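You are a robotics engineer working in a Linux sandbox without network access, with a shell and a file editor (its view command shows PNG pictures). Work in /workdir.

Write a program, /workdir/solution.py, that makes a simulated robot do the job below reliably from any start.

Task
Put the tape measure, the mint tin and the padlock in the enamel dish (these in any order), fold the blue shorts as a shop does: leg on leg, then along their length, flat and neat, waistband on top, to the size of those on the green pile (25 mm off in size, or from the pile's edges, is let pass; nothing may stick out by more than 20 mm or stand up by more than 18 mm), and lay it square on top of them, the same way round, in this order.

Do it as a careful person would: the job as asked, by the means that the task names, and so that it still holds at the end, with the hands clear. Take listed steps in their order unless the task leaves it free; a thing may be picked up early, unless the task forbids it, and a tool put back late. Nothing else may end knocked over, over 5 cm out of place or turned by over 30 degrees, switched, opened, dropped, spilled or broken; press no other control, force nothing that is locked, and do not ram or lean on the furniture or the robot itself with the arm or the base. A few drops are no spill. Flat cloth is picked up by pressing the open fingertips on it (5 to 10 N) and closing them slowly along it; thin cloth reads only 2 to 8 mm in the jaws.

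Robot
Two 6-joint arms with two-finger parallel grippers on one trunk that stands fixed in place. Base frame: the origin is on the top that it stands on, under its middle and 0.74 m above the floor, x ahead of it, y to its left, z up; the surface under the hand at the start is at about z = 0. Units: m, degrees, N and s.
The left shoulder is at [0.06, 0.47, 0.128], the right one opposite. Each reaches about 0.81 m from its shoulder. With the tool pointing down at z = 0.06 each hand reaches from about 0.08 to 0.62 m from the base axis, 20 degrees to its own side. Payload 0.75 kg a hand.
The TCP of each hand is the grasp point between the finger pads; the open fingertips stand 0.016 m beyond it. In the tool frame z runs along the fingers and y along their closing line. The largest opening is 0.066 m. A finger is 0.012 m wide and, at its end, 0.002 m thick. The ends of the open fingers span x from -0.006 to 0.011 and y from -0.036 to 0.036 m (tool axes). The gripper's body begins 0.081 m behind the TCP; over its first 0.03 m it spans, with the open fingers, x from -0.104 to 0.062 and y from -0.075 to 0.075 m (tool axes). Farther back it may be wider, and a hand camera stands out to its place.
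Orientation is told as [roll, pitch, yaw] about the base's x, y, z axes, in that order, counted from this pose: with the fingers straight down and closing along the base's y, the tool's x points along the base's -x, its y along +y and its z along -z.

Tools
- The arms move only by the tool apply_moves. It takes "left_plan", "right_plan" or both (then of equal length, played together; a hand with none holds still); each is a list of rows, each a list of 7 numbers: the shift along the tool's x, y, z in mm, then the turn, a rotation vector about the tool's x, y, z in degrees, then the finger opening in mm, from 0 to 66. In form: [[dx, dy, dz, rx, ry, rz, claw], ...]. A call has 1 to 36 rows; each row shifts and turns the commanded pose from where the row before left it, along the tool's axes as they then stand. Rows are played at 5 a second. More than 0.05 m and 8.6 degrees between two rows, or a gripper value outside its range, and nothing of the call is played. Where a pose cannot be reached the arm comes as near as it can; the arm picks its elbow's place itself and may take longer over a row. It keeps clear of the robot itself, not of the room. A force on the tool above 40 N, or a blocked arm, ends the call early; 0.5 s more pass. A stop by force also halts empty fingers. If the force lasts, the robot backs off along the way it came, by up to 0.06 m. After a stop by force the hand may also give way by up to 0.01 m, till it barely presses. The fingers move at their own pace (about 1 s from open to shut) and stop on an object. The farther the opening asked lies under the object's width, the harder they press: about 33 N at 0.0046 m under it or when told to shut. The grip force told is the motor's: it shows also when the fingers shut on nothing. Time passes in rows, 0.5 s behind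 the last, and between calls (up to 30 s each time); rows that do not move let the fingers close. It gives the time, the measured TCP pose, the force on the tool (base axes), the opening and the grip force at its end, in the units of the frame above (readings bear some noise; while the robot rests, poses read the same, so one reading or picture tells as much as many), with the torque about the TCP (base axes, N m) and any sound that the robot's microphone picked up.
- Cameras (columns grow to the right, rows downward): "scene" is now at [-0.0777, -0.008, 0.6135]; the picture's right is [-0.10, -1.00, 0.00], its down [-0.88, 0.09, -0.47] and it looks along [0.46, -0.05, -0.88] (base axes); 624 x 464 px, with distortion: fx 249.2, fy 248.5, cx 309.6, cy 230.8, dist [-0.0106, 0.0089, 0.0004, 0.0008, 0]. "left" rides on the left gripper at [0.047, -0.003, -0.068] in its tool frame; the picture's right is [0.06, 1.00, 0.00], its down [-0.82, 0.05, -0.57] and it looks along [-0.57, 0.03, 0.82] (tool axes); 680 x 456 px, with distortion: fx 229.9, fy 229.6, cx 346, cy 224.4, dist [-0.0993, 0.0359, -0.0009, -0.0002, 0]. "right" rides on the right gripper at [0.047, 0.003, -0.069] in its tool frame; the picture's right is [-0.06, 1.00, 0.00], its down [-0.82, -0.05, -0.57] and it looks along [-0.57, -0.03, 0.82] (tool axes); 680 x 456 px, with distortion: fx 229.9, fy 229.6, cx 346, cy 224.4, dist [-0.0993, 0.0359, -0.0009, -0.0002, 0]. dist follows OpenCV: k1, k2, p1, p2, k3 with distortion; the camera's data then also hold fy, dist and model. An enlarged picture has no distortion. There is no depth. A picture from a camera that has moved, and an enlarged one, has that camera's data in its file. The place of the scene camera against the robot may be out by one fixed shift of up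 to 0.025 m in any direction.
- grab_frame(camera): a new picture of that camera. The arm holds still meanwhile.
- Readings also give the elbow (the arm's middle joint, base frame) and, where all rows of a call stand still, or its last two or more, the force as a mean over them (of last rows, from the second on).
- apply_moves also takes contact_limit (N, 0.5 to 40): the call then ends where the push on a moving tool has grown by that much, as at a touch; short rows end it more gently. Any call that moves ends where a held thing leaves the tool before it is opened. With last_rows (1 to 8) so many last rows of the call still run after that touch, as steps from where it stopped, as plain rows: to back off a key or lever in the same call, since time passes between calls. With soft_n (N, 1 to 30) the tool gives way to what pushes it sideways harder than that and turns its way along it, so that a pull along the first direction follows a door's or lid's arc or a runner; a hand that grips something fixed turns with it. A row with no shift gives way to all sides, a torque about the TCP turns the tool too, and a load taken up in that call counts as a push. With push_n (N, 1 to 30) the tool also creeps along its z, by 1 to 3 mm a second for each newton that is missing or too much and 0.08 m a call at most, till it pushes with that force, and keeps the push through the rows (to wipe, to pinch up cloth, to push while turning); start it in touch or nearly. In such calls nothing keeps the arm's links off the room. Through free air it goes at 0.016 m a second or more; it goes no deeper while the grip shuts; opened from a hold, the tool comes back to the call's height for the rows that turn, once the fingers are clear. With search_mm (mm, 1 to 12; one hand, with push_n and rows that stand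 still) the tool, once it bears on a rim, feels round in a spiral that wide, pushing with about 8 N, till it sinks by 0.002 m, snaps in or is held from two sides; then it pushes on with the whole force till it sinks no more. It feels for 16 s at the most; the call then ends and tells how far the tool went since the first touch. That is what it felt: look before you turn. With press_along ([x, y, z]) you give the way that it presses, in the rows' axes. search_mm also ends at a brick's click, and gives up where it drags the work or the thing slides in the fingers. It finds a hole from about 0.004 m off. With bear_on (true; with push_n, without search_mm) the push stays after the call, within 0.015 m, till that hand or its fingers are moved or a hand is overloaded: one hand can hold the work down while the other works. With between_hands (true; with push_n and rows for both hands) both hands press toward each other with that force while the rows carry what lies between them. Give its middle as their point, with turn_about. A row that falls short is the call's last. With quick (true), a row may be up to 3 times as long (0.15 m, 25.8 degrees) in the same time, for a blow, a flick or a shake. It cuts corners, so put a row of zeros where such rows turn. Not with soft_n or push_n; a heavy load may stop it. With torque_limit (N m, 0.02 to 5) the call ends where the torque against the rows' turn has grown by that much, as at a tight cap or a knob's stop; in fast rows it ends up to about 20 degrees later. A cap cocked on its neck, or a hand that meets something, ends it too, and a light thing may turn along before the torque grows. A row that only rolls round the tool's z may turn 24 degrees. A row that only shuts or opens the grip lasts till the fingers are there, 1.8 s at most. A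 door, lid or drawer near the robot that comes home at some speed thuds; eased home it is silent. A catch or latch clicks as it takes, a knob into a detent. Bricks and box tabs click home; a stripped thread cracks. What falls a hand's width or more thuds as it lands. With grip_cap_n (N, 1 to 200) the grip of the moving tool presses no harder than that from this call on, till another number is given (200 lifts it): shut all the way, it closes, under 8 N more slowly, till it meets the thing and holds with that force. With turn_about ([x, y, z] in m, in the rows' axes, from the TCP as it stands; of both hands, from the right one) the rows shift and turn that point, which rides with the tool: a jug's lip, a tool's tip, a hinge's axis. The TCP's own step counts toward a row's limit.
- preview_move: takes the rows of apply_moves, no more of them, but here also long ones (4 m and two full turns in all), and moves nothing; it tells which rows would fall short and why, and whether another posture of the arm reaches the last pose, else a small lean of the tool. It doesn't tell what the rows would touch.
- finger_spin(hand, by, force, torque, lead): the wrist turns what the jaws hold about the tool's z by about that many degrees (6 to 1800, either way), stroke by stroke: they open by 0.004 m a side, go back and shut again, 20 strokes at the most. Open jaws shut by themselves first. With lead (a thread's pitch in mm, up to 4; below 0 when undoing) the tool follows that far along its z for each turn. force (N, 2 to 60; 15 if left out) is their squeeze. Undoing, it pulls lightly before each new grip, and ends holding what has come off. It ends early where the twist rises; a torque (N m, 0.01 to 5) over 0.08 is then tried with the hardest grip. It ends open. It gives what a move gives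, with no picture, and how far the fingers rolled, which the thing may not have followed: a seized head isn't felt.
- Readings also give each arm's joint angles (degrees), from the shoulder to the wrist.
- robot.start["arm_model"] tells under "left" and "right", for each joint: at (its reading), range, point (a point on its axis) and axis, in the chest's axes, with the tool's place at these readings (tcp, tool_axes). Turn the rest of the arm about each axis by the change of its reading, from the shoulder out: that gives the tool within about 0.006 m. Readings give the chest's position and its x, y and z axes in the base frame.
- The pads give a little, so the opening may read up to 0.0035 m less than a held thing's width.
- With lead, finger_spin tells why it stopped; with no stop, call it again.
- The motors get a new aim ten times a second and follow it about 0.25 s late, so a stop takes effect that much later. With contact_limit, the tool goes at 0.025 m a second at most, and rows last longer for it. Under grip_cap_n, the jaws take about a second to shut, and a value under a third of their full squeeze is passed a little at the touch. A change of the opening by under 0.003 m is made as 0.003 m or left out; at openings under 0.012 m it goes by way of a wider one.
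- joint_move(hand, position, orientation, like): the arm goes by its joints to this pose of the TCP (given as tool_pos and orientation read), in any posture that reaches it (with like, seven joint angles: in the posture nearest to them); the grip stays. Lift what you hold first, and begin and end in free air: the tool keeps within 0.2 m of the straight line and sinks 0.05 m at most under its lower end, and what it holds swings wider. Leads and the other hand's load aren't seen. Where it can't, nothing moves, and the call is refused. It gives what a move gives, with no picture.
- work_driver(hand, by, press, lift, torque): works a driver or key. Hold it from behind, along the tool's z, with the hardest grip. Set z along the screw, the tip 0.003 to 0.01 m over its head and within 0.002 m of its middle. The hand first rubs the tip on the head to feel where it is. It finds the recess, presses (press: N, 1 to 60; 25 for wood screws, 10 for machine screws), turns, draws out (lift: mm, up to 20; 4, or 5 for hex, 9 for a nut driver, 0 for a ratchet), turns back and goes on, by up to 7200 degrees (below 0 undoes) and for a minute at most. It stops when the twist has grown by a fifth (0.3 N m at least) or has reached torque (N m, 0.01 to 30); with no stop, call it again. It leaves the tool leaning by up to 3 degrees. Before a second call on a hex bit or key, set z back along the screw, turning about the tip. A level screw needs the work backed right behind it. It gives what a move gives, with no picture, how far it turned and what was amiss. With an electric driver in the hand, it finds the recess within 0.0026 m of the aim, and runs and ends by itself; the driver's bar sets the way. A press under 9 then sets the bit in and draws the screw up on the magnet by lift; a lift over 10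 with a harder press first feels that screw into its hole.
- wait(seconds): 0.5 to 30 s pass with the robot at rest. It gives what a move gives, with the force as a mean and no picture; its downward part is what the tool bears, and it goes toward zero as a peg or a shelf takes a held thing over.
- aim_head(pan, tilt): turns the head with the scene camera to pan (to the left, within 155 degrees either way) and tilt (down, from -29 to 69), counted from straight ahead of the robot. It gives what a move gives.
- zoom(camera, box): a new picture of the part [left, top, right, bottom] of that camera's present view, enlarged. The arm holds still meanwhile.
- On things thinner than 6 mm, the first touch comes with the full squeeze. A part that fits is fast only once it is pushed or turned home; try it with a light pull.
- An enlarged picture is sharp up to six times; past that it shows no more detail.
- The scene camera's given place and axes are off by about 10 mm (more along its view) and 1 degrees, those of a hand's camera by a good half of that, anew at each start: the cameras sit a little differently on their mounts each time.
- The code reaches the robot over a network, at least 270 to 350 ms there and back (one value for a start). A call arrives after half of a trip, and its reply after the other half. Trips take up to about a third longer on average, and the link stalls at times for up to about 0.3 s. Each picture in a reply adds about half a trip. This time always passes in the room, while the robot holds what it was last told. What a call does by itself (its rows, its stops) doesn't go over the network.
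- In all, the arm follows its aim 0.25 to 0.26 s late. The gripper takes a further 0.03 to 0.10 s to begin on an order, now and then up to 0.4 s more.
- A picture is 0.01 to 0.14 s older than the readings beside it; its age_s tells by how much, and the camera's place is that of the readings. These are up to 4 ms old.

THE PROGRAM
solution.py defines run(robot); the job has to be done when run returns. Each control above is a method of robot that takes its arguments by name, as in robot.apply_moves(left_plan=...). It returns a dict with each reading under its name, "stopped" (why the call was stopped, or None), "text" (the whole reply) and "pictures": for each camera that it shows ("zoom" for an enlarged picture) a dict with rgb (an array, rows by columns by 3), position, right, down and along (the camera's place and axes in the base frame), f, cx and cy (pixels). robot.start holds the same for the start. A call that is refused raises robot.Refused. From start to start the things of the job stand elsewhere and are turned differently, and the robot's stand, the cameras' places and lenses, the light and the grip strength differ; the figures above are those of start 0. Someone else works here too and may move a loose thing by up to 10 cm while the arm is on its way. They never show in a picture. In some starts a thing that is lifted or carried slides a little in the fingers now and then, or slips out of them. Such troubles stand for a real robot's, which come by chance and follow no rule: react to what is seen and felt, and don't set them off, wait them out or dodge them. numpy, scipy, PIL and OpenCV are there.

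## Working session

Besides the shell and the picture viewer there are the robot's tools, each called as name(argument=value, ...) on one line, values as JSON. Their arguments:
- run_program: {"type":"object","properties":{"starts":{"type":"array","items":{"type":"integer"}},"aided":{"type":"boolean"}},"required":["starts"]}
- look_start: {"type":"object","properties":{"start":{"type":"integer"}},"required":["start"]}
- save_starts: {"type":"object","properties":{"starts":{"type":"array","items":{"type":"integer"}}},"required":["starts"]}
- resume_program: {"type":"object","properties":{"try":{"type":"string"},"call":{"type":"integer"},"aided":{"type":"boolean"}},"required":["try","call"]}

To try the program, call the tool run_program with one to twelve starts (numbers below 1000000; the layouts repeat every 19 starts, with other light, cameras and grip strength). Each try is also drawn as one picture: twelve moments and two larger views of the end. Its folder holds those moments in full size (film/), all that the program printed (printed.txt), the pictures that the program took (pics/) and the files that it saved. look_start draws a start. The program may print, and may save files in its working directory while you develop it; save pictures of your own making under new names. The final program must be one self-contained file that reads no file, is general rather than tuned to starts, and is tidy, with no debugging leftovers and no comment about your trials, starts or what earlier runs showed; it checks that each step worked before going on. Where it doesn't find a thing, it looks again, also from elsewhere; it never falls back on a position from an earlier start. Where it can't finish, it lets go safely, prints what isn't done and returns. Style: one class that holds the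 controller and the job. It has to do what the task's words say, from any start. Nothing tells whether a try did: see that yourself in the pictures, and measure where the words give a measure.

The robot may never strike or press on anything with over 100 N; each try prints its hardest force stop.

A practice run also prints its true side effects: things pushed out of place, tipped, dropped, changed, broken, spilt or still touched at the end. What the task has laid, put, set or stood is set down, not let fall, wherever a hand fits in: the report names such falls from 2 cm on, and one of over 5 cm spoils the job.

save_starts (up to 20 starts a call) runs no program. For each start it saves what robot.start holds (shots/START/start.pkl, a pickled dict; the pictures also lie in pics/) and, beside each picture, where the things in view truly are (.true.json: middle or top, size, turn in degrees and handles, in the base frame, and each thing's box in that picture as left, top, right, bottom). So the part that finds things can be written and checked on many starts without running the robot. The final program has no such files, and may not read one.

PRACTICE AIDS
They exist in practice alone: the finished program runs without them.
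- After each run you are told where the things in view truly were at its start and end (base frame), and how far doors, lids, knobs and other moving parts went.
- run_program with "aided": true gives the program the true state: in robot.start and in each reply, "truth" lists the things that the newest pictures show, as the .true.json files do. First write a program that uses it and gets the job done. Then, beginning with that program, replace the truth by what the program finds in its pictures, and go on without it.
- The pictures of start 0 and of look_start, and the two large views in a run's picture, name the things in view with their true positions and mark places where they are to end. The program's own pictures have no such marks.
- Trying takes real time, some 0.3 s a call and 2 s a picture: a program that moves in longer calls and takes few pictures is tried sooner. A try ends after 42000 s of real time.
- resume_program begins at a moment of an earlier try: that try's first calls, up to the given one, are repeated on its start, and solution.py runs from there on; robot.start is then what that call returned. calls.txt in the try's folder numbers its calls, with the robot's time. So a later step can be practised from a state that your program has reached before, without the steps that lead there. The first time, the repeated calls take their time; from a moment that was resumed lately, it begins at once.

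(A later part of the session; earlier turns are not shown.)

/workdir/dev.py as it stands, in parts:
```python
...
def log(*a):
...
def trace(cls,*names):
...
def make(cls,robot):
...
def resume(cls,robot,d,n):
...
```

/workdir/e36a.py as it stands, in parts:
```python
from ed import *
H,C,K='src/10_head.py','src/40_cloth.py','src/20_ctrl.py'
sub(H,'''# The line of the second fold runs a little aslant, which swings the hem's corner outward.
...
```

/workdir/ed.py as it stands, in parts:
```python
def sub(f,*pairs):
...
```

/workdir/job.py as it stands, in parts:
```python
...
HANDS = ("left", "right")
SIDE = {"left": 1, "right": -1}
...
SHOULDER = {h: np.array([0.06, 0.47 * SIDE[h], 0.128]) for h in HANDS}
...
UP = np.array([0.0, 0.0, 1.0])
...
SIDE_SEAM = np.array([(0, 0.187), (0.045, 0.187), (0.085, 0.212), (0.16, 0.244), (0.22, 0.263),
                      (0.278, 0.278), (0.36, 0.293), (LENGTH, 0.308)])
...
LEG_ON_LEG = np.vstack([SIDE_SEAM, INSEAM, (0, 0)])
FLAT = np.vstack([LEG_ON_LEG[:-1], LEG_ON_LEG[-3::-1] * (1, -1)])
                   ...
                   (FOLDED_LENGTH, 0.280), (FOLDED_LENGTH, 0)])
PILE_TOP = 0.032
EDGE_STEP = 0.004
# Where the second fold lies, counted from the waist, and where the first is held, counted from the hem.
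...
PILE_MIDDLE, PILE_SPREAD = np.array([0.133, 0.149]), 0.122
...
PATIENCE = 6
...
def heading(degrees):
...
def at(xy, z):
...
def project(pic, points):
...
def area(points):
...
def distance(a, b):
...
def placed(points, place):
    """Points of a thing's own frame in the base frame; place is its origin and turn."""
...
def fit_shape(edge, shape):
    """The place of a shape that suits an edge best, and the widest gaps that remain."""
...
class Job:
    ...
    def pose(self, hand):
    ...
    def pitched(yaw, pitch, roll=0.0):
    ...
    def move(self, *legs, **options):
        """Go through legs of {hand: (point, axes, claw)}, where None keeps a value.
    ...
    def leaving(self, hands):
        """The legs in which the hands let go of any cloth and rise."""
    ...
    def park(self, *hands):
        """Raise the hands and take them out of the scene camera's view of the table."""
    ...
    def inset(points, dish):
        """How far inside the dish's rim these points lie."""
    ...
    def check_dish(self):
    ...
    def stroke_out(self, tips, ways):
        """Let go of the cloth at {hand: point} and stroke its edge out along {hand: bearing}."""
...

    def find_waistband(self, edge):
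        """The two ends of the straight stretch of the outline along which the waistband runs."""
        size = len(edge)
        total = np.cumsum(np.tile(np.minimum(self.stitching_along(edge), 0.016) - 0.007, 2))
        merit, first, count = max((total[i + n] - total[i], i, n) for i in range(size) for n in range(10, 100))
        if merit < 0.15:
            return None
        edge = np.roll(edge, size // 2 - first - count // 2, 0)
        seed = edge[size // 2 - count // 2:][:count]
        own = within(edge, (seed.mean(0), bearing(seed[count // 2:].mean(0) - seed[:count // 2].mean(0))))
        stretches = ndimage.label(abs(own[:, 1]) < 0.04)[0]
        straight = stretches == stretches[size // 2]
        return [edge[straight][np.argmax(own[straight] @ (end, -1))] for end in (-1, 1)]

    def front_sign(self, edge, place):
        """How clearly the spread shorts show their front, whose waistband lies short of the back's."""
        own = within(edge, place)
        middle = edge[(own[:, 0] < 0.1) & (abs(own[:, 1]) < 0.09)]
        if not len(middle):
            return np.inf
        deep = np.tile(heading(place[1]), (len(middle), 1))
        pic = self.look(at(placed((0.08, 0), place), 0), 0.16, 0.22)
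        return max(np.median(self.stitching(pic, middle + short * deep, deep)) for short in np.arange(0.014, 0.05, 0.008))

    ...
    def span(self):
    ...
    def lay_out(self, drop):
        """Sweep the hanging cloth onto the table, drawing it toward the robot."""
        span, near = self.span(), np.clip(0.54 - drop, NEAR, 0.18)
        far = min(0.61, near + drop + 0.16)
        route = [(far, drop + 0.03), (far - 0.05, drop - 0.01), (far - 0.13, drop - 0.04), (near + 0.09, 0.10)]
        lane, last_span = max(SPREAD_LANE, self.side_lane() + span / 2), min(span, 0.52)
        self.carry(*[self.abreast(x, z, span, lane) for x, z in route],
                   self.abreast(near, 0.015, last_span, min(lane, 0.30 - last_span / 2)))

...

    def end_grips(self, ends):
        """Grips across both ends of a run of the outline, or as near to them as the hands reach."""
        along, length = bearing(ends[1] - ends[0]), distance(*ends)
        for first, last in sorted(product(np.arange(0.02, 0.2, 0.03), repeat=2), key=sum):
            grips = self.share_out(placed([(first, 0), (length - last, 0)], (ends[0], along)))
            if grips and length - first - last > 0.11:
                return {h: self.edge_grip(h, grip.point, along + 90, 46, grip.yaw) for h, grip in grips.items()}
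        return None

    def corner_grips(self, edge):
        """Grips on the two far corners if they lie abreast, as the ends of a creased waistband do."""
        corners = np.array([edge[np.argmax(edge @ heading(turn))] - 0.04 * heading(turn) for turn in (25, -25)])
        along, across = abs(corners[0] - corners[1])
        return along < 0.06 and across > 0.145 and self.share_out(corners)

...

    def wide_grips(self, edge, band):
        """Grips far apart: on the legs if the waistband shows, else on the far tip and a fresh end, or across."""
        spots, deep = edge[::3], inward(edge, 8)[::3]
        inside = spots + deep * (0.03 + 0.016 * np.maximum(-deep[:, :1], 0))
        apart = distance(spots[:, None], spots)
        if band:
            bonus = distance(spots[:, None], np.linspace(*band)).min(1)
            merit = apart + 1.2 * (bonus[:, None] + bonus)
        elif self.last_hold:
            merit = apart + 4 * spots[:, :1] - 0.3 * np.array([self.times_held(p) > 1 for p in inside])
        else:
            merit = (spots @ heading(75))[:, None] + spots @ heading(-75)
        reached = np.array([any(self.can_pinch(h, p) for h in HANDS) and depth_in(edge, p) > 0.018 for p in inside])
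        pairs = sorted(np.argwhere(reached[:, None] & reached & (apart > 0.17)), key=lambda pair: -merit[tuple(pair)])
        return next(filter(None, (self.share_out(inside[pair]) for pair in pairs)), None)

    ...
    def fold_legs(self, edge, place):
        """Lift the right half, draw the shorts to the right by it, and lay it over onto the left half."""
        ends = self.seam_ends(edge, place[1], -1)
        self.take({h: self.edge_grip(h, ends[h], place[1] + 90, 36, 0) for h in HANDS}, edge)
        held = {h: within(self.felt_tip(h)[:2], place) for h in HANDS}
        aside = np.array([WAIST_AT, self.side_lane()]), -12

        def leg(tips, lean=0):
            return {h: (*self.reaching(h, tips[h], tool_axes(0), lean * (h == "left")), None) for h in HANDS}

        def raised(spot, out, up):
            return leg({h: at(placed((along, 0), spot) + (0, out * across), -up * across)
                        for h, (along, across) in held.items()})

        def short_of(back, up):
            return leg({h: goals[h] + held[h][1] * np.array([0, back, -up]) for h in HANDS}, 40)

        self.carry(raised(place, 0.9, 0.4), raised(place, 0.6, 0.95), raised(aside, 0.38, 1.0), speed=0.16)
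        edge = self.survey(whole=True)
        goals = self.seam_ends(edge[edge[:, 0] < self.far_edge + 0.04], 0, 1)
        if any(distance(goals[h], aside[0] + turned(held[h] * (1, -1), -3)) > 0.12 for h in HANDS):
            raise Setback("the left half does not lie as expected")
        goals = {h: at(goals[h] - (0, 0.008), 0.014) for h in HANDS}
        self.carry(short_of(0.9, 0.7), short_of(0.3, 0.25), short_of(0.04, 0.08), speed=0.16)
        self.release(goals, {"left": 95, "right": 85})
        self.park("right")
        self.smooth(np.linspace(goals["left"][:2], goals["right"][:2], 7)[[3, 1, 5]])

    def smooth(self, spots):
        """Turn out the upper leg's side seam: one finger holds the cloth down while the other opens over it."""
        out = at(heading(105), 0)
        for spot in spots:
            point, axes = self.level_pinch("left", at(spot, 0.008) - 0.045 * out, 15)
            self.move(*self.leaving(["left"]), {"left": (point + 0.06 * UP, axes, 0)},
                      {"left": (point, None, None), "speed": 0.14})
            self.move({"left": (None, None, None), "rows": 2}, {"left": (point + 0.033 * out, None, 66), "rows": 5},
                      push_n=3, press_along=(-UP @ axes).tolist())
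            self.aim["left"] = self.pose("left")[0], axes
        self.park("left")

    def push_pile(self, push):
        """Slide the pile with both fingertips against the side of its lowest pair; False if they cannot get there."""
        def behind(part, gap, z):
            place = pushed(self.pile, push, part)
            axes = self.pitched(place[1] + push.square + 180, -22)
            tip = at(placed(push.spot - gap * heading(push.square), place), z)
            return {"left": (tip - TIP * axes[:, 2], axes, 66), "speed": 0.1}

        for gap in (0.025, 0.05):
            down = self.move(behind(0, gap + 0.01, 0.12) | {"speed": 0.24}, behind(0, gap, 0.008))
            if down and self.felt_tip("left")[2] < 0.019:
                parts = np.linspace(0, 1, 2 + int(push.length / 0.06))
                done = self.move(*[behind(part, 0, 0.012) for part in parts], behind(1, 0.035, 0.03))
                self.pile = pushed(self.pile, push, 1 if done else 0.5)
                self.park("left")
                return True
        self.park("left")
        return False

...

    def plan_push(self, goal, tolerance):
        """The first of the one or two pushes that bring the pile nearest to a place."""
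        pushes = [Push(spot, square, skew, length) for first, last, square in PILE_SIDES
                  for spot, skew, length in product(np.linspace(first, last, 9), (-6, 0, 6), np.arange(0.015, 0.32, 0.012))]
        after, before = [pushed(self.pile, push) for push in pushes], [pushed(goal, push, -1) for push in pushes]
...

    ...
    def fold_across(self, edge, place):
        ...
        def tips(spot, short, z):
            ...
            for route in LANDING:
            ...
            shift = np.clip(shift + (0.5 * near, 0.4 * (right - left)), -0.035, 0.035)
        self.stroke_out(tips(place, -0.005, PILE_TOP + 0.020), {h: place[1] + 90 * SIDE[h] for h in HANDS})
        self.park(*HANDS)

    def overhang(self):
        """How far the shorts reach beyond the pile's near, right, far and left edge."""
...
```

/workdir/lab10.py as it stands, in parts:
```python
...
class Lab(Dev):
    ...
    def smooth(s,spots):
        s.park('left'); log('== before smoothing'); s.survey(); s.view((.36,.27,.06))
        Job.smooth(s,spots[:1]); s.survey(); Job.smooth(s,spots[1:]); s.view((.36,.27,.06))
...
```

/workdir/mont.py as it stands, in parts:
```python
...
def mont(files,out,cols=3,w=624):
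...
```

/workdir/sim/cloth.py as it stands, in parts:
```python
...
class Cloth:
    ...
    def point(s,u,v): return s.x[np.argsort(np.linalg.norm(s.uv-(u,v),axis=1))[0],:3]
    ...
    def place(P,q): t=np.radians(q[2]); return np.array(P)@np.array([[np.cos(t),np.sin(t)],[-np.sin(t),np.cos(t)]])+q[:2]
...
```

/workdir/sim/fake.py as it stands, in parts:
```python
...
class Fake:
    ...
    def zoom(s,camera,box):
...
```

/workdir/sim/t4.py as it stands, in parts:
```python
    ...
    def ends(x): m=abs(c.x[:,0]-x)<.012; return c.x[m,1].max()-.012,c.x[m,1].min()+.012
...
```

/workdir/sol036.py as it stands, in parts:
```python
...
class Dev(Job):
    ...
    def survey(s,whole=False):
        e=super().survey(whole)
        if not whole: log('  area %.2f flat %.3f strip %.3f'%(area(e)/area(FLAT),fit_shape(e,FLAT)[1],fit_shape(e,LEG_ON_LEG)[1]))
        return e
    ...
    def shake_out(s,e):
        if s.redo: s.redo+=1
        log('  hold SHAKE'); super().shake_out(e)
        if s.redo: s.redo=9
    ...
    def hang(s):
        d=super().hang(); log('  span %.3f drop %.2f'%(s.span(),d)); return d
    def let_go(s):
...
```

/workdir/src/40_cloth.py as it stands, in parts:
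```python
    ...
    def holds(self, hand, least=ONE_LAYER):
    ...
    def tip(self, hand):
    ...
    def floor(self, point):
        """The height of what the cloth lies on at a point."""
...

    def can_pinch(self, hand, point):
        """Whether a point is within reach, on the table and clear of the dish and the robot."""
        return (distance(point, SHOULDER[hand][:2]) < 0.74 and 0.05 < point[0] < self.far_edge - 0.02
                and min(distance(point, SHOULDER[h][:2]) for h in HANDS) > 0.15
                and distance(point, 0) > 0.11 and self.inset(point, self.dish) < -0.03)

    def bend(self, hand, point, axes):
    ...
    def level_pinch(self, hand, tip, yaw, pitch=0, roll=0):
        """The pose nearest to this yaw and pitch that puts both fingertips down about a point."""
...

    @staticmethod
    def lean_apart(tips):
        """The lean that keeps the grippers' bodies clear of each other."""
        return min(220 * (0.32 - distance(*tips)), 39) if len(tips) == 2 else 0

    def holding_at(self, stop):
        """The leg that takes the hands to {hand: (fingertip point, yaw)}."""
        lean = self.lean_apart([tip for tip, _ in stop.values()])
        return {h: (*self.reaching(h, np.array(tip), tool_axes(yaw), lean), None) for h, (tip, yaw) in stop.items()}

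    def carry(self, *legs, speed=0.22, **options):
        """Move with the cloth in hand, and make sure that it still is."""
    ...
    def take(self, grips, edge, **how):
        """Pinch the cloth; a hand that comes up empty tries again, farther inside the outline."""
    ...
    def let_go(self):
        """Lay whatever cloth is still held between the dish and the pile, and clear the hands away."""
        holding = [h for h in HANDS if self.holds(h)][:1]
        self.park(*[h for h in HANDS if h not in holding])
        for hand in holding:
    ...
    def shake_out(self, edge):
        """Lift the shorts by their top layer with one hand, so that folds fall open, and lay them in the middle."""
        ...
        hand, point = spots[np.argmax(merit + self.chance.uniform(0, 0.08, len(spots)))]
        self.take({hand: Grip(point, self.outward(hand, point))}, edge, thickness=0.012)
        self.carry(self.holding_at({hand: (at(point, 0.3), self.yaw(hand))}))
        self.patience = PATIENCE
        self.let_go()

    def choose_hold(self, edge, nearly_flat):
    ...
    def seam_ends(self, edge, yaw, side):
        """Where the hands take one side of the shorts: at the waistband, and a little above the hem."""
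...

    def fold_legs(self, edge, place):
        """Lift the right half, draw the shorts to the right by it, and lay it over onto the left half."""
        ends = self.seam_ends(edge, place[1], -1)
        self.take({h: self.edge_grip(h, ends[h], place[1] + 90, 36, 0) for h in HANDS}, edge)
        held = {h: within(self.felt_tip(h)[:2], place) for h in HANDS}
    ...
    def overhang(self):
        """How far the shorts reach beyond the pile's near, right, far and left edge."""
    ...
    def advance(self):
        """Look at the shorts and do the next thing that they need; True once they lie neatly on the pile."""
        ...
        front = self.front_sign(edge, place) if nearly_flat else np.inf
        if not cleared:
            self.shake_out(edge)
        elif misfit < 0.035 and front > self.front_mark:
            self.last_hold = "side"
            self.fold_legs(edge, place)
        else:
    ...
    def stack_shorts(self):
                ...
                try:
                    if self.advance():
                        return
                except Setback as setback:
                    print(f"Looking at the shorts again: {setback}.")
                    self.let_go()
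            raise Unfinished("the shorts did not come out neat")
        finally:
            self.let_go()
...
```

```bash
cd /workdir && export OMP_NUM_THREADS=1 && cp -r src src_037 && cat ed.py && python3 - <<'E'
from ed import *
f='src/40_cloth.py'
sub(f,'''    def can_pinch(self, hand, point):
        """Whether a point is within reach, on the table and clear of the dish and the robot."""
        return (distance(point, SHOULDER[hand][:2]) < 0.74 and 0.05 < point[0] < self.far_edge - 0.02
                and min(distance(point, SHOULDER[h][:2]) for h in HANDS) > 0.15
                and distance(point, 0) > 0.11 and self.inset(point, self.dish) < -0.03)
''','''    @staticmethod
    def past_post(hand, point):
        """Whether an arm gets past the camera's post to a point."""
        return point[0] > 0.09 - 0.3 * SIDE[hand] * point[1] and distance(point, 0) > 0.11

    def can_pinch(self, hand, point):
        """Whether a point is within reach, on the table and clear of the dish and the robot."""
        return (distance(point, SHOULDER[hand][:2]) < 0.74 and 0.05 < point[0] < self.far_edge - 0.02
                and min(distance(point, SHOULDER[h][:2]) for h in HANDS) > 0.15
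                and self.past_post(hand, point) and self.inset(point, self.dish) < -0.03)
''')
sub(f,'''        """Lay whatever cloth is still held between the dish and the pile, and clear the hands away."""
        holding = [h for h in HANDS if self.holds(h)][:1]
''','''        """Clear the hands away; cloth that may hang from one is first laid between the dish and the pile."""
        spreading = self.last_hold != "side"
        holding = [h for h in HANDS if self.holds(h) and (self.tip(h)[2] > 0.14 or spreading and self.tip(h)[0] > 0.3)][:1]
''')
sub(f,'''        if not cleared:
            self.shake_out(edge)
        elif misfit < 0.035 and front > self.front_mark:
''','''        if not cleared or self.setbacks > 2:
            self.setbacks = 0
            self.shake_out(edge)
        elif misfit < 0.035 and front > self.front_mark and self.past_post("left", placed(SIDE_SEAM[0] * (1, -1), place) + (0.014, 0.008)):
''')
sub(f,'''                    if self.advance():
                        return
                except Setback as setback:
                    print(f"Looking at the shorts again: {setback}.")
''','''                    if self.advance():
                        return
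                    self.setbacks = 0
                except Setback as setback:
                    print(f"Looking at the shorts again: {setback}.")
                    self.setbacks += 1
''')
sub('src/20_ctrl.py','''        self.patience = PATIENCE
''','''        self.patience = PATIENCE
        self.setbacks = 0
''')
E
sh build.sh; grep -h -E "seam_ends" runs/03[56]_*/log.txt | cut -c1-120 | awk 'NR%2==1' | head -40; tail -32 runs/037_start133/log.txt | cut -c1-150
```

```text
def sub(f,*pairs):
    s=open(f).read()
    for a,b in zip(pairs[::2],pairs[1::2]):
        assert s.count(a)==1,(s.count(a),a)
        s=s.replace(a,b)
    open(f,'w').write(s)
def between(f,a,b,new):
    s=open(f).read(); i=s.index(a); k=s.index(b,i+1) if b else len(s)
    open(f,'w').write(s[:i]+new+s[k:])
  > seam_ends [] {'left': array([ 0.1181, -0.0734]), 'right': array([ 0.5137, -0.2036])}
  > seam_ends [] {'left': array([ 0.1202, -0.1143]), 'right': array([ 0.5232, -0.2148])}
  > seam_ends [] {'left': array([ 0.114 , -0.0768]), 'right': array([ 0.5062, -0.1979])}
  > seam_ends [] {'left': array([ 0.13  , -0.0869]), 'right': array([ 0.5477, -0.1882])}
  > seam_ends [] {'left': array([ 0.1216, -0.0683]), 'right': array([ 0.5192, -0.2173])}
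  > seam_ends [] {'left': array([ 0.1253, -0.0753]), 'right': array([ 0.5399, -0.1965])}
  > seam_ends [] {'left': array([ 0.1428, -0.0759]), 'right': array([ 0.5614, -0.1887])}
  > seam_ends [] {'left': array([ 0.126 , -0.0998]), 'right': array([ 0.524 , -0.2164])}
  > seam_ends [] {'left': array([ 0.1248, -0.101 ]), 'right': array([ 0.5382, -0.221 ])}
  > seam_ends [] {'left': array([ 0.1191, -0.0965]), 'right': array([ 0.5246, -0.2276])}
  > seam_ends [] {'left': array([ 0.108 , -0.0915]), 'right': array([ 0.514 , -0.2217])}
  > seam_ends [] {'left': array([ 0.1412, -0.0685]), 'right': array([ 0.5497, -0.2009])}
  > seam_ends [] {'left': array([ 0.1158, -0.0826]), 'right': array([ 0.5328, -0.2028])}
  > seam_ends [] {'left': array([ 0.1132, -0.0929]), 'right': array([ 0.5348, -0.2062])}
  > seam_ends [] {'left': array([ 0.1278, -0.107 ]), 'right': array([ 0.5399, -0.1891])}
  > seam_ends [] {'left': array([ 0.109 , -0.0933]), 'right': array([ 0.5275, -0.2118])}
  > seam_ends [] {'left': array([ 0.1028, -0.1183]), 'right': array([ 0.514, -0.238])}
  > seam_ends [] {'left': array([ 0.1028, -0.1182]), 'right': array([ 0.5139, -0.238 ])}
  > seam_ends [] {'left': array([ 0.1029, -0.1184]), 'right': array([ 0.514 , -0.2381])}
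  > seam_ends [] {'left': array([ 0.1028, -0.1183]), 'right': array([ 0.514, -0.238])}
  > seam_ends [] {'left': array([ 0.1028, -0.1183]), 'right': array([ 0.514, -0.238])}
  > seam_ends [] {'left': array([ 0.1028, -0.1182]), 'right': array([ 0.5138, -0.238 ])}
  > seam_ends [] {'left': array([ 0.1028, -0.1184]), 'right': array([ 0.514 , -0.2381])}
  > seam_ends [] {'left': array([ 0.1028, -0.1183]), 'right': array([ 0.5138, -0.238 ])}
  > seam_ends [] {'left': array([ 0.1245, -0.1071]), 'right': array([ 0.5386, -0.2126])}
  > seam_ends [] {'left': array([ 0.1335, -0.1006]), 'right': array([ 0.5519, -0.215 ])}
  > seam_ends [] {'left': array([ 0.1307, -0.0786]), 'right': array([ 0.5413, -0.2189])}
  > seam_ends [] {'left': array([ 0.1525, -0.1028]), 'right': array([ 0.5925, -0.1779])}
  > seam_ends [] {'left': array([ 0.1295, -0.0936]), 'right': array([ 0.5225, -0.2092])}
  > seam_ends [] {'left': array([ 0.1479, -0.1002]), 'right': array([ 0.5645, -0.2211])}
#195 survey 231_scene.png ([[0.604, 0.137, 0.021], [0.598, 0.141, 0.013], [0.157, 0.004, 0.011], [0.148, -0.003, 0.025]], [0.146, -0.169, 0.004], 0.48
#196 survey 232_zoom.png ([[0.604, 0.137, 0.021], [0.598, 0.141, 0.013], [0.157, 0.004, 0.011], [0.148, -0.003, 0.025]], [0.146, -0.169, 0.004], 0.48,
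  area 0.48 flat 0.251 strip 0.010
== strip (array([ 0.1494, -0.1792]), 2.0431823066629042) 0.01 pile (array([0.2237, 0.1946]), -9.101455648590276)
#197 368.2|456 pinch l p=[0.402 0.092 0.018] e=[ 1.  4. -2.] F=[-0.8, 1.4, 8.6] w=45.9 
#197 368.2|456 pinch r p=[ 0.403 -0.164  0.018] e=[ 0. -3. -3.] F=[0.3, 0.9, 3.4] w=38.1 
#198 370.6|492 pinch l p=[0.405 0.079 0.021] e=[3. 4. 0.] F=[-2.2, 4.2, 9.1] w=6.0 
#198 370.6|492 pinch r p=[ 0.402 -0.152  0.019] e=[-0. -5. -2.] F=[-3.2, -3.6, 8.9] w=10.8 
#199 374.2|536 carry l p=[0.316 0.086 0.32 ] e=[  3.  -2. -19.] F=[0.4, -0.2, -3.0] w=3.3 
#199 374.2|536 carry r p=[ 0.317 -0.157  0.331] e=[  3.   1. -14.] F=[1.3, 0.4, -3.2] w=7.8 
#200 378.3|584 carry l p=[0.26  0.456 0.341] e=[-2. -2. -3.] F=[-1.6, -3.1, -3.0] w=3.3 
#200 378.3|584 carry r p=[0.223 0.207 0.32 ] e=[  1.   1. -18.] F=[-2.8, -7.8, -3.6] w=3.3 
#201 381.4|619 carry l p=[0.332 0.445 0.189] e=[-6. -1. -2.] F=[-3.4, -2.2, -1.0] w=3.3 
#201 381.4|619 carry r p=[0.287 0.197 0.191] e=[ -4.  -1. -15.] F=[-3.0, -6.0, -2.8] w=3.3 
#202 384.1|658 carry l p=[0.5   0.419 0.081] e=[-6. -0. -5.] F=[-4.1, -1.5, 0.2] w=3.3 
#202 384.1|658 carry r p=[0.447 0.171 0.081] e=[-11.   1. -16.] F=[-5.5, -6.0, 0.9] w=3.3 
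#203 385.6|681 settle l p=[0.526 0.417 0.061] e=[-6.  1. -5.] F=[-5.4, -1.7, 0.5] w=3.3 
#203 385.6|681 settle r p=[0.475 0.169 0.061] e=[-13.   3. -14.] F=[-5.0, -3.7, 2.6] w=3.3 
#204 overhang 241_zoom.png ([[0.371, 0.486, 0.033], [0.351, 0.49, 0.043], [0.253, 0.371, 0.049], [0.256, 0.373, 0.062]], [0.231, 0.2, 0.042], 0.3, 0.0
== overhang held [-0.0003 -0.0066  0.0122 -0.0019]
#205 392.3|778 stroke_out l p=[0.526 0.418 0.06 ] e=[-6.  1. -6.] F=[-0.9, 0.1, -0.8] w=16.2 
#205 392.3|778 stroke_out r p=[0.48  0.166 0.061] e=[ -9.   1. -14.] F=[-3.8, -3.9, 1.7] w=16.2 
#206 394.0|799 settle l p=[0.536 0.46  0.062] e=[-3. -3. -5.] F=[-4.3, -2.1, 1.2] w=16.2 
#206 394.0|799 settle r p=[0.474 0.117 0.046] e=[ -5.  -1. -28.] F=[4.6, 4.6, -3.4] w=16.2 
#207 395.5|802 park l p=[0.536 0.46  0.111] e=[ -4.  -2. -19.] F=[0.9, 0.5, -2.7] w=16.2 
#207 395.5|802 park r p=[0.474 0.116 0.096] e=[ -5.  -2. -34.] F=[1.4, 0.4, -2.9] w=16.2 
#210 overhang 247_zoom.png ([[0.371, 0.486, 0.033], [0.352, 0.49, 0.043], [0.253, 0.371, 0.049], [0.257, 0.372, 0.061]], [0.23, 0.199, 0.04], 0.31, 0.
== overhang free [-0.0005 -0.0046  0.0026 -0.003 ]
== accepted True
#211 404.3|812 advance l p=[0.43  0.609 0.083] e=[-2.  2. -2.] F=[-0.6, 1.1, 0.9] w=65.7 
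#212 advance 249_zoom.png ([[0.371, 0.486, 0.033], [0.352, 0.49, 0.043], [0.253, 0.371, 0.049], [0.257, 0.372, 0.061]], [0.23, 0.199, 0.04], 0.31, 0.0
#213 406.0|814 park l p=[0.427 0.607 0.114] e=[ -5.   0. -16.] F=[0.6, 0.6, -2.4] w=65.7 
```

```bash
cd /workdir && export OMP_NUM_THREADS=1 && python3 - <<'E'
from ed import *
f='src/40_cloth.py'
sub(f,'0.09 - 0.3 * SIDE[hand] * point[1]','0.08 - 0.28 * SIDE[hand] * point[1]',
'''        elif misfit < 0.035 and front > self.front_mark and self.past_post("left", placed(SIDE_SEAM[0] * (1, -1), place) + (0.014, 0.008)):
''','''        elif ends and self.past_post("left", ends["left"]):
''','''        if not cleared or self.setbacks > 2:
''','''        ends = misfit < 0.035 and front > self.front_mark and self.seam_ends(edge, place[1], -1)
        if not cleared or self.setbacks > 2:
''','self.fold_legs(edge, place)','self.fold_legs(edge, place, ends)',
'def fold_legs(self, edge, place):','def fold_legs(self, edge, place, ends):',
'''        ends = self.seam_ends(edge, place[1], -1)
        self.take(''','''        self.take(''')
E
sh build.sh
cat > lab11.py <<'E'
import sys; sys.path.insert(0,'/workdir')
from dev import *
from sol036 import Dev,Stop
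class Lab(Dev):
    def sky(s,hand,p,yaw,target,half=.2,pitch=22,park=True):
        a=s.pitched(yaw,pitch); p=np.array(p)
        s.move(*s.leaving([hand]),{hand:(at(p,max(p[2]+.06,.12)),a,66)},{hand:(p,a,66)})
        pt,ax=s.pose(hand); cam=pt+ax@(.047,0,-.068)
        d=np.array([[.06*SIDE[hand],1,0],[-.82,.05*SIDE[hand],-.57],[-.57,.03*SIDE[hand],.82]])@ax.T
        pic=dict(position=cam,axes=d,dist=[-.0993,.0359],focal=np.array([230,230]),centre=np.array([346,224]))
        side=at(heading(yaw+90),0)*half
        px=project(pic,[np.array(target)+k*side for k in(-1,1)]); c=px.mean(0); w=abs(px[0,0]-px[1,0])/2
        box=np.clip([c[0]-w,c[1]-.45*w,c[0]+w,c[1]+.45*w],0,[679,455,679,455])
        s.robot.zoom(camera=hand,box=[int(v) for v in box])
        if park: s.park(hand)
    def views(s):
        m=at(placed(PILE_MIDDLE,s.pile),.05)
        s.sky('right',(.34,-.06,.04),88,m,.19,park=False)
        s.sky('right',(.16,.04,.05),55,m,.22)
def go(robot,d,n,cls=Lab):
    j=resume(cls,robot,d,n); j.slip=j.redo=0
    try:
        j.views()
        for u,v in[(.12,.228),(.03,.187)]:
            j.dab(placed((u,v),j.pile),j.pile[1]+100)
            j.overhang()
        j.views()
    except Exception: log(traceback.format_exc()); print(traceback.format_exc()[-300:])
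def dab(s,spot,way):
    out=at(heading(way),0)
    point,axes=s.level_pinch("left",at(spot,s.floor(spot)+.014)-.045*out,way-90)
    s.move(*s.leaving(["left"]),{"left":(point+.06*UP,axes,0)},{"left":(point,None,None),"speed":.14})
    s.move({"left":(None,None,None),"rows":2},{"left":(point+.033*out,None,66),"rows":5},push_n=3,press_along=(-UP@axes).tolist())
    s.aim["left"]=s.pose("left")[0],axes
    s.park('left')
Lab.dab=dab
E
cat > solution.py <<'E'
import sys; sys.path.insert(0,'/workdir')
import lab11
def run(robot): lab11.go(robot,'037_start133',210)
E
```

```text
(no output)
```

resume_program(try="037_start133", call=210, aided=true)

```text
start 133: the program ran to its end; ended at 440 s after 23 calls; force stops 0; side effects: line pairs was pushed out of place; picture: runs/038_start133/film.png
truly, at the start (base frame, m): tape measure middle [0.599, -0.27, 0.01], turned 73.0 degrees; pocket dish top [0.31, -0.36, 0.004], turned 90.0 degrees; mint tin middle [0.535, -0.19, 0.009], turned -136.0 degrees; padlock middle [0.454, -0.405, 0.008], turned -123.0 degrees; blue shorts middle [0.348, 0.095, 0.029], its own corners (two of the hem, then the upper outer ends) [[0.425, 0.04, 0.008], [0.425, 0.157, 0.001], [0.272, 0.11, 0.002], [0.384, 0.003, 0.005]], the middle of its top edge [0.278, 0.004, 0.002], 20% lying open; folded green shorts middle [0.416, 0.495, 0.024], turned 107.0 degrees; folded green shorts middle [0.422, 0.498, 0.008], turned 105.0 degrees; enamel dish middle [0.31, -0.36, 0.013], turned 90.0 degrees
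truly, at the end (base frame, m): tape measure middle [0.282, -0.339, 0.014], turned -180.0 degrees; pocket dish top [0.311, -0.36, 0.004], turned 90.0 degrees; mint tin middle [0.353, -0.366, 0.013], turned -87.0 degrees; padlock middle [0.284, -0.387, 0.012], turned 92.0 degrees; blue shorts middle [0.395, 0.313, 0.043], its own corners (two of the hem, then the upper outer ends) [[0.37, 0.484, 0.034], [0.351, 0.487, 0.044], [0.254, 0.394, 0.039], [0.261, 0.392, 0.057]], the middle of its top edge [0.221, 0.217, 0.04], 31% lying open; enamel dish middle [0.311, -0.36, 0.013], turned 90.0 degrees; clay flower pot middle [-0.11, 0.62, 0.05], turned 90.0 degrees; folded green shorts middle [0.387, 0.329, 0.024], turned 81.0 degrees; folded green shorts middle [0.392, 0.328, 0.008], turned 80.0 degrees
```

```bash
cd /workdir && cut -c1-190 runs/038_start133/log.txt; ls runs/038_start133/pics | grep png; cat mont.py; cat pick.py
```

```text
#211 run 252_scene.png ([[0.37, 0.484, 0.034], [0.351, 0.487, 0.044], [0.254, 0.39, 0.04], [0.259, 0.373, 0.057]], [0.222, 0.212, 0.037], 0.31, 0.073)
#212 399.8|5 run r p=[ 0.34  -0.063  0.037] e=[-0. -3. -3.] F=[0.6, 0.3, 1.6] w=66.0 
#213 run 254_zoom.png ([[0.37, 0.484, 0.034], [0.351, 0.487, 0.044], [0.254, 0.39, 0.04], [0.259, 0.373, 0.057]], [0.222, 0.212, 0.037], 0.31, 0.073)
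#214 403.3|9 run r p=[0.161 0.038 0.045] e=[ 1. -2. -5.] F=[0.0, 0.5, 1.6] w=66.0 
#215 run 256_zoom.png ([[0.37, 0.484, 0.034], [0.351, 0.487, 0.044], [0.254, 0.39, 0.04], [0.259, 0.373, 0.057]], [0.222, 0.212, 0.037], 0.31, 0.073)
#216 405.0|13 park r p=[0.16  0.035 0.107] e=[  1.  -5. -23.] F=[-0.4, -0.5, -2.3] w=66.0 
#218 411.5|21 run l p=[0.378 0.358 0.061] e=[-1.  2. -1.] F=[-0.1, 0.9, 1.4] w=0.0 
#219 413.8|51 run l p=[0.377 0.383 0.056] e=[-1. -6. -5.] F=[2.9, -3.7, 4.0] w=66.0 
#220 415.0|66 park l p=[0.374 0.388 0.122] e=[-3.  6. -9.] F=[1.3, -0.1, -3.0] w=66.0 
#222 overhang 264_zoom.png ([[0.37, 0.484, 0.034], [0.351, 0.487, 0.044], [0.255, 0.39, 0.04], [0.261, 0.378, 0.059]], [0.222, 0.213, 0.038], 0.31, 0.067)
== overhang free [ 0.0098 -0.008   0.0064 -0.0054]
#223 421.2|79 run l p=[0.283 0.331 0.062] e=[-1.  2. -0.] F=[0.2, -0.4, 2.0] w=0.0 
#224 423.4|106 run l p=[0.282 0.361 0.057] e=[-2. -1. -5.] F=[2.8, -2.7, -0.1] w=66.0 
#225 424.7|120 park l p=[0.278 0.363 0.125] e=[-3.  2. -5.] F=[-0.6, -1.5, -2.1] w=66.0 
#227 overhang 269_zoom.png ([[0.37, 0.484, 0.034], [0.351, 0.487, 0.044], [0.254, 0.394, 0.039], [0.261, 0.392, 0.057]], [0.221, 0.217, 0.04], 0.31, 0.067)
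== overhang free [ 0.01   -0.0092  0.0061 -0.0054]
#228 431.7|129 run r p=[ 0.34  -0.063  0.036] e=[ 0. -3. -4.] F=[-0.7, 0.7, 1.0] w=66.0 
#229 run 271_zoom.png ([[0.37, 0.484, 0.034], [0.351, 0.487, 0.044], [0.254, 0.394, 0.039], [0.261, 0.392, 0.057]], [0.221, 0.217, 0.04], 0.31, 0.067)
#230 435.2|132 run r p=[0.16  0.038 0.046] e=[ 0. -2. -4.] F=[-0.1, 0.9, 1.3] w=66.0 
#231 run 273_zoom.png ([[0.37, 0.484, 0.034], [0.351, 0.487, 0.044], [0.254, 0.394, 0.039], [0.261, 0.392, 0.057]], [0.221, 0.217, 0.04], 0.31, 0.067)
#232 436.9|134 park r p=[0.16  0.034 0.106] e=[ -0.  -6. -24.] F=[-0.4, 0.0, -2.6] w=66.0 
251_zoom.png
252_scene.png
254_zoom.png
256_zoom.png
264_zoom.png
269_zoom.png
271_zoom.png
273_zoom.png
import sys,cv2,numpy as np
def mont(files,out,cols=3,w=624):
    ims=[]
    for f in files:
        im=cv2.imread(f) if isinstance(f,str) else f
        s=w/im.shape[1]
        im=cv2.resize(im,(w,int(im.shape[0]*s)),interpolation=cv2.INTER_AREA if s<1 else cv2.INTER_CUBIC)
        if isinstance(f,str): cv2.putText(im,'/'.join(f.replace('/pics','').split('/')[-2:])[:-4],(4,14),0,0.45,(0,0,255),1)
        ims.append(im)
    h=max(i.shape[0] for i in ims)
    ims=[cv2.copyMakeBorder(i,0,h-i.shape[0],0,0,0) for i in ims]
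    while len(ims)%cols: ims.append(ims[0]*0)
    cv2.imwrite(out,np.vstack([np.hstack(ims[i:i+cols]) for i in range(0,len(ims),cols)]))
if __name__=='__main__':
    mont(sys.argv[4:],sys.argv[1],int(sys.argv[2]),int(sys.argv[3]))
"""dev: montage of given calls' pictures: pick.py out cols w run start#call ..."""
import sys,re,cv2,numpy as np
from mont import mont
out,cols,w,run=sys.argv[1:5]; ims=[]
for a in sys.argv[5:]:
    s,n=a.split('#'); d=f'runs/{run}_start{s}'
    m=re.search(rf'^#{n} (\w+) (\d+_\w+.png)',open(d+'/log.txt').read(),re.M); im=cv2.imread(f'{d}/pics/{m[2]}')
    if m[1]=='hang' and 'scene' in m[2]: im=im[:300,110:510]
    im=np.clip(im*(210/np.percentile(im,90)),0,255).astype(np.uint8); k=min(640/im.shape[1],480/im.shape[0]); im=cv2.resize(im,None,fx=k,fy=k,interpolation=cv2.INTER_AREA if k<1 else cv2.INTER_CUBIC)
    o=np.zeros((480,640,3),np.uint8); o[:im.shape[0],:im.shape[1]]=im[:480,:640]; cv2.putText(o,a,(4,22),0,.8,(0,0,255),2); ims.append(o)
mont(ims,out,int(cols),int(w))
```

```bash
cd /workdir && export OMP_NUM_THREADS=1 && cat > t_sky.py <<'E'
import sys,re,cv2,numpy as np
from mont import mont
def get(d,n,flip=True,gam=.6):
    m=re.search(rf'^#{n} (\w+) (\d+_\w+.png)(.*)',open(f'runs/{d}/log.txt').read(),re.M); im=cv2.imread(f'runs/{d}/pics/{m[2]}')
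    if flip: im=im[::-1,::-1]
    im=(255*np.clip(im/np.percentile(im,92),0,1)**gam).astype(np.uint8).copy()
    cv2.putText(im,f'{d[9:]}#{n} '+m[3][-7:-1],(4,20),0,.6,(0,0,255),2); return im
if __name__=='__main__':
    mont([get(sys.argv[3],a.rstrip('s'),not a.endswith('s')) for a in sys.argv[4:]],'v/a.png',int(sys.argv[1]),int(sys.argv[2]))
E
python3 t_sky.py 2 760 038_start133 213 215 229 231
```

```text
(no output)
```

View /workdir/v/a.png

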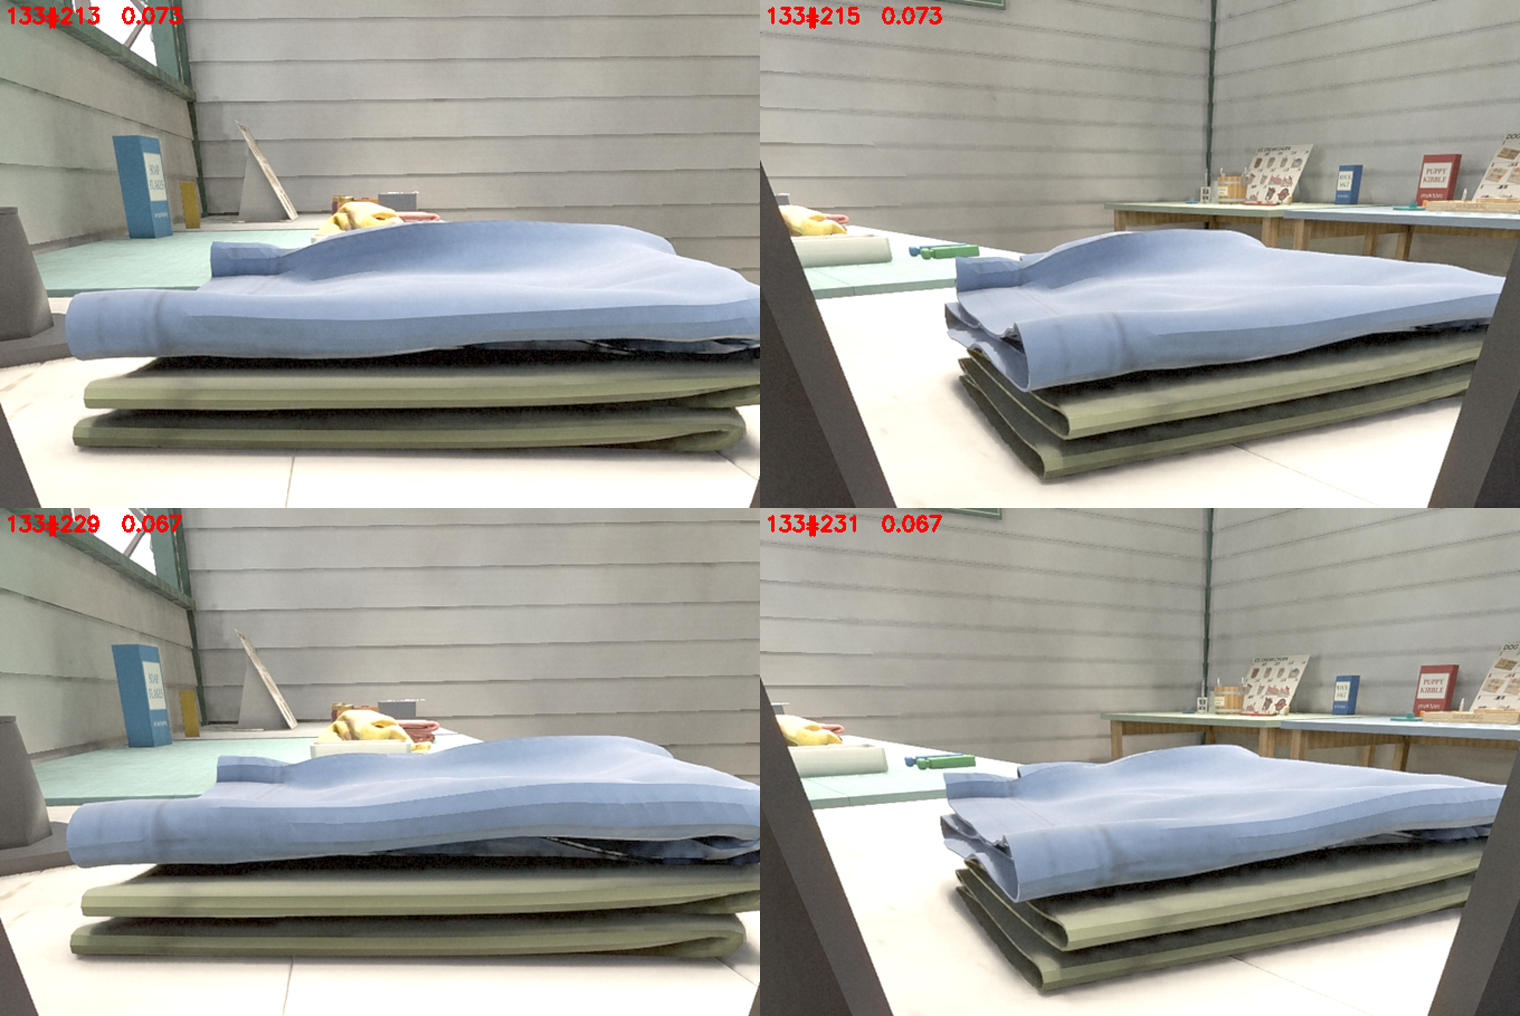

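```bash
cd /workdir && export OMP_NUM_THREADS=1 && python3 - <<'E'
from ed import *
f='src/40_cloth.py'
sub(f,'''        self.smooth(np.linspace(goals["left"][:2], goals["right"][:2], 7)[[3, 1, 5]])
''','''        self.smooth(np.linspace(goals["left"][:2], goals["right"][:2], 7)[[3, 1, 5]], 0.008, 105)
''','''    def smooth(self, spots):
''','''    def smooth(self, spots, z, way):
''','''        out = at(heading(105), 0)
''','''        out = at(heading(way), 0)
''','''at(spot, 0.008) - 0.045 * out, 15)''','''at(spot, z) - 0.045 * out, way - 90)''',
'''        self.stroke_out(tips(place, -0.005, PILE_TOP + 0.020), {h: place[1] + 90 * SIDE[h] for h in HANDS})
        self.park(*HANDS)
''','''        self.stroke_out(tips(place, -0.005, PILE_TOP + 0.020), {h: place[1] + 90 * SIDE[h] for h in HANDS})
        self.park(*HANDS)
        self.smooth(placed(HIP, self.pile), PILE_TOP + 0.014, self.pile[1] + 100)
''')
sub('src/10_head.py','''PILE_TOP = 0.032
''','''# Where the top layer's side seam is smoothed on the folded shorts.
HIP = [(0.115, 0.226), (0.19, 0.253), (0.035, 0.187)]
PILE_TOP = 0.032
''')
E
sh build.sh
cat > sol039.py <<'E'
import sys; sys.path.insert(0,'/workdir')
from dev import *
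import job
SLIP=(); REDO=()
class Stop(Exception): pass
class Dev(Job):
    def overhang(s):
        o=super().overhang(); log('== overhang','held' if s.holds('left') else 'free',o); return o
    def fold_across(s,e,p):
        log('== strip',p,round(fit_shape(e,LEG_ON_LEG)[1],3),'pile',s.pile); super().fold_across(e,p)
    def sky(s,hand,p,yaw,target,half=.2,pitch=22,park=True):
        a=s.pitched(yaw,pitch); p=np.array(p)
        s.move(*s.leaving([hand]),{hand:(at(p,max(p[2]+.06,.12)),a,66)},{hand:(p,a,66)})
        pt,ax=s.pose(hand); cam=pt+ax@(.047,0,-.068)
        d=np.array([[.06*SIDE[hand],1,0],[-.82,.05*SIDE[hand],-.57],[-.57,.03*SIDE[hand],.82]])@ax.T
        pic=dict(position=cam,axes=d,dist=[-.0993,.0359],focal=np.array([230,230]),centre=np.array([346,224]))
        side=at(heading(yaw+90),0)*half
        px=project(pic,[np.array(target)+k*side for k in(-1,1)]); c=px.mean(0); w=abs(px[0,0]-px[1,0])/2
        box=np.clip([c[0]-w,c[1]-.45*w,c[0]+w,c[1]+.45*w],0,[679,455,679,455])
        s.robot.zoom(camera=hand,box=[int(v) for v in box])
        log('== sky')
        if park: s.park(hand)
    def side_view(s):
        m=placed(PILE_MIDDLE,s.pile); s.sky('right',(m[0]-.03,-.07,.045),88,at(m,.05),.22)
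    def smooth(s,spots,z,way):
        s.park('left'); log('== before smoothing')
        if z<.02: s.survey()
        else: s.overhang(); s.side_view()
        super().smooth(spots,z,way)
    def stack(s):
        ok=super().stack(); log('== accepted',ok); s.side_view()
        if s.redo==1: s.redo=2; return False
        return ok
    def survey(s,whole=False):
        e=super().survey(whole)
        if not whole: log('  area %.2f flat %.3f strip %.3f'%(area(e)/area(FLAT),fit_shape(e,FLAT)[1],fit_shape(e,LEG_ON_LEG)[1]))
        return e
    def spread(s,*a,**k):
        if time.time()-s.robot.t0>s.cap or s.redo>3: raise Stop('time')
        super().spread(*a,**k); log('  hold',s.last_hold,[t for _,t in s.laid])
    cap=3000
    def shake_out(s,e):
        if s.redo: s.redo+=1
        log('  hold SHAKE'); super().shake_out(e)
        if s.redo: s.redo=9
    def hang(s):
        d=super().hang(); log('  span %.3f drop %.2f'%(s.span(),d)); return d
    def let_go(s):
        if sys.exc_info()[1]: log('  setback',sys.exc_info()[1])
        super().let_go()
trace(Dev,'find_waistband','wide_grips','end_grips','corner_grips','seam_ends','plan_push','side_lane','front_sign','push_pile')
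def run(robot,cls=Dev):
    j=make(cls,robot); j.slip=j.start_no in SLIP; j.redo=int(j.start_no in REDO)
    try:
        try: j.run()
        except Stop as e: log('STOP',e); print('STOP',e); j.check_dish()
    except Exception: log(traceback.format_exc()); print(traceback.format_exc()[-300:])
E
cp sol039.py solution.py; cat brief.sh; (cd sim && CONE=8 timeout 500 python3 p2.py 0 5 2>&1 | tail -8)
```

```text
for d in runs/$1_*; do echo "== ${d##*start} $(grep variant $d/log.txt) $(grep -oE '^#[0-9]+ [0-9.]+\|[0-9]+' $d/log.txt | tail -1)"; awk '/^#[0-9]+ survey .*zoom/{n=$1} /^  area/{printf "| %s a%s f%s ",n,$2,$4} /^  span/{printf "s%s d%s ",$2,$4} /^  hold/{printf "%s ",$2} /^  setback/{printf "!%s-%s ",$3,$4} /> front_sign/{printf "front%.3f ",$4} /^== accepted/{printf " ACC %s ",$3} /> slide_pile/{printf "pile%.3f ",$4} /== overhang/{sub(/== overhang/,""); printf "%s",$0}' $d/log.txt | sed 's/0\././g'; echo; done
    if j.advance(): r.note('done')
       ~~~~~~~~~^^
  File "/workdir/job.py", line 1256, in advance
    edge = self.survey()
  File "/workdir/job.py", line 813, in survey
    raise Unfinished("the blue shorts were not found")
job.Unfinished: the blue shorts were not found
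0 246 487 ['166 they do not lie leg on leg', '212 the fingers came up empty'] [[-0.013, -0.011, 0.065, -0.019], [-0.006, -0.017, 0.055, -0.01], [-0.002, -0.011, 0.052, -0.01], [-0.024, -0.014, 0.047, 0.001]]
```

```bash
cd /workdir/sim && export OMP_NUM_THREADS=1 && cat p2.py; (CONE=8 timeout 500 python3 p2.py 5 2>&1 | tail -30 | cut -c1-200)
```

```text
"""folding from flat with one forced re-landing, then a forced redo: p2.py LAYOUTS"""
from fake import *
from multiprocessing import Pool
import traceback,time
def run(k):
    r=Fake(k,k,soft=.3,sub=5,c=.013); j=r.job(); c=r.c; t0=time.time()
    c.flat((-.55,-.5),0); j.front_sign=lambda *a:1; f=j.overhang; seen=[]
    def over():
        o=f(); seen.append(o.round(3).tolist()); return o+(0,.02,0,0) if len(seen)==1 else o
    j.overhang=over
    try:
        j.find_pile(); j.home=j.pile; j.slide_pile(PILE_ASIDE,(.08,.02,12))
        c.flat((.112,.1),r.rng.uniform(-4,4))
        for n in range(5):
            try:
                if j.advance(): r.note('done')
            except Setback as e: r.note(str(e)); j.let_go()
            if n!=2: r.snap(f'{k} top {c.x[:,2].max():.3f} {j.last_hold}\nL{r.uv.get("left")}\nR{r.uv.get("right")}',.2)
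    except Exception: traceback.print_exc()
    print(k,round(r.t),round(time.time()-t0),r.notes,seen,flush=True)
    return (r.film+[r.film[0]*0]*4)[:4]
mont(sum(Pool(2).map(run,map(int,sys.argv[1:]),1),[]),'/workdir/v/a.png',4,400)
5 237 85 ['113 taut', '145 they do not lie leg on leg', '158 left tip hits ground', '198 left tip hits ground'] [[-0.009, -0.014, 0.046, -0.009], [-0.01, -0.018, 0.05, -0.005]]
```

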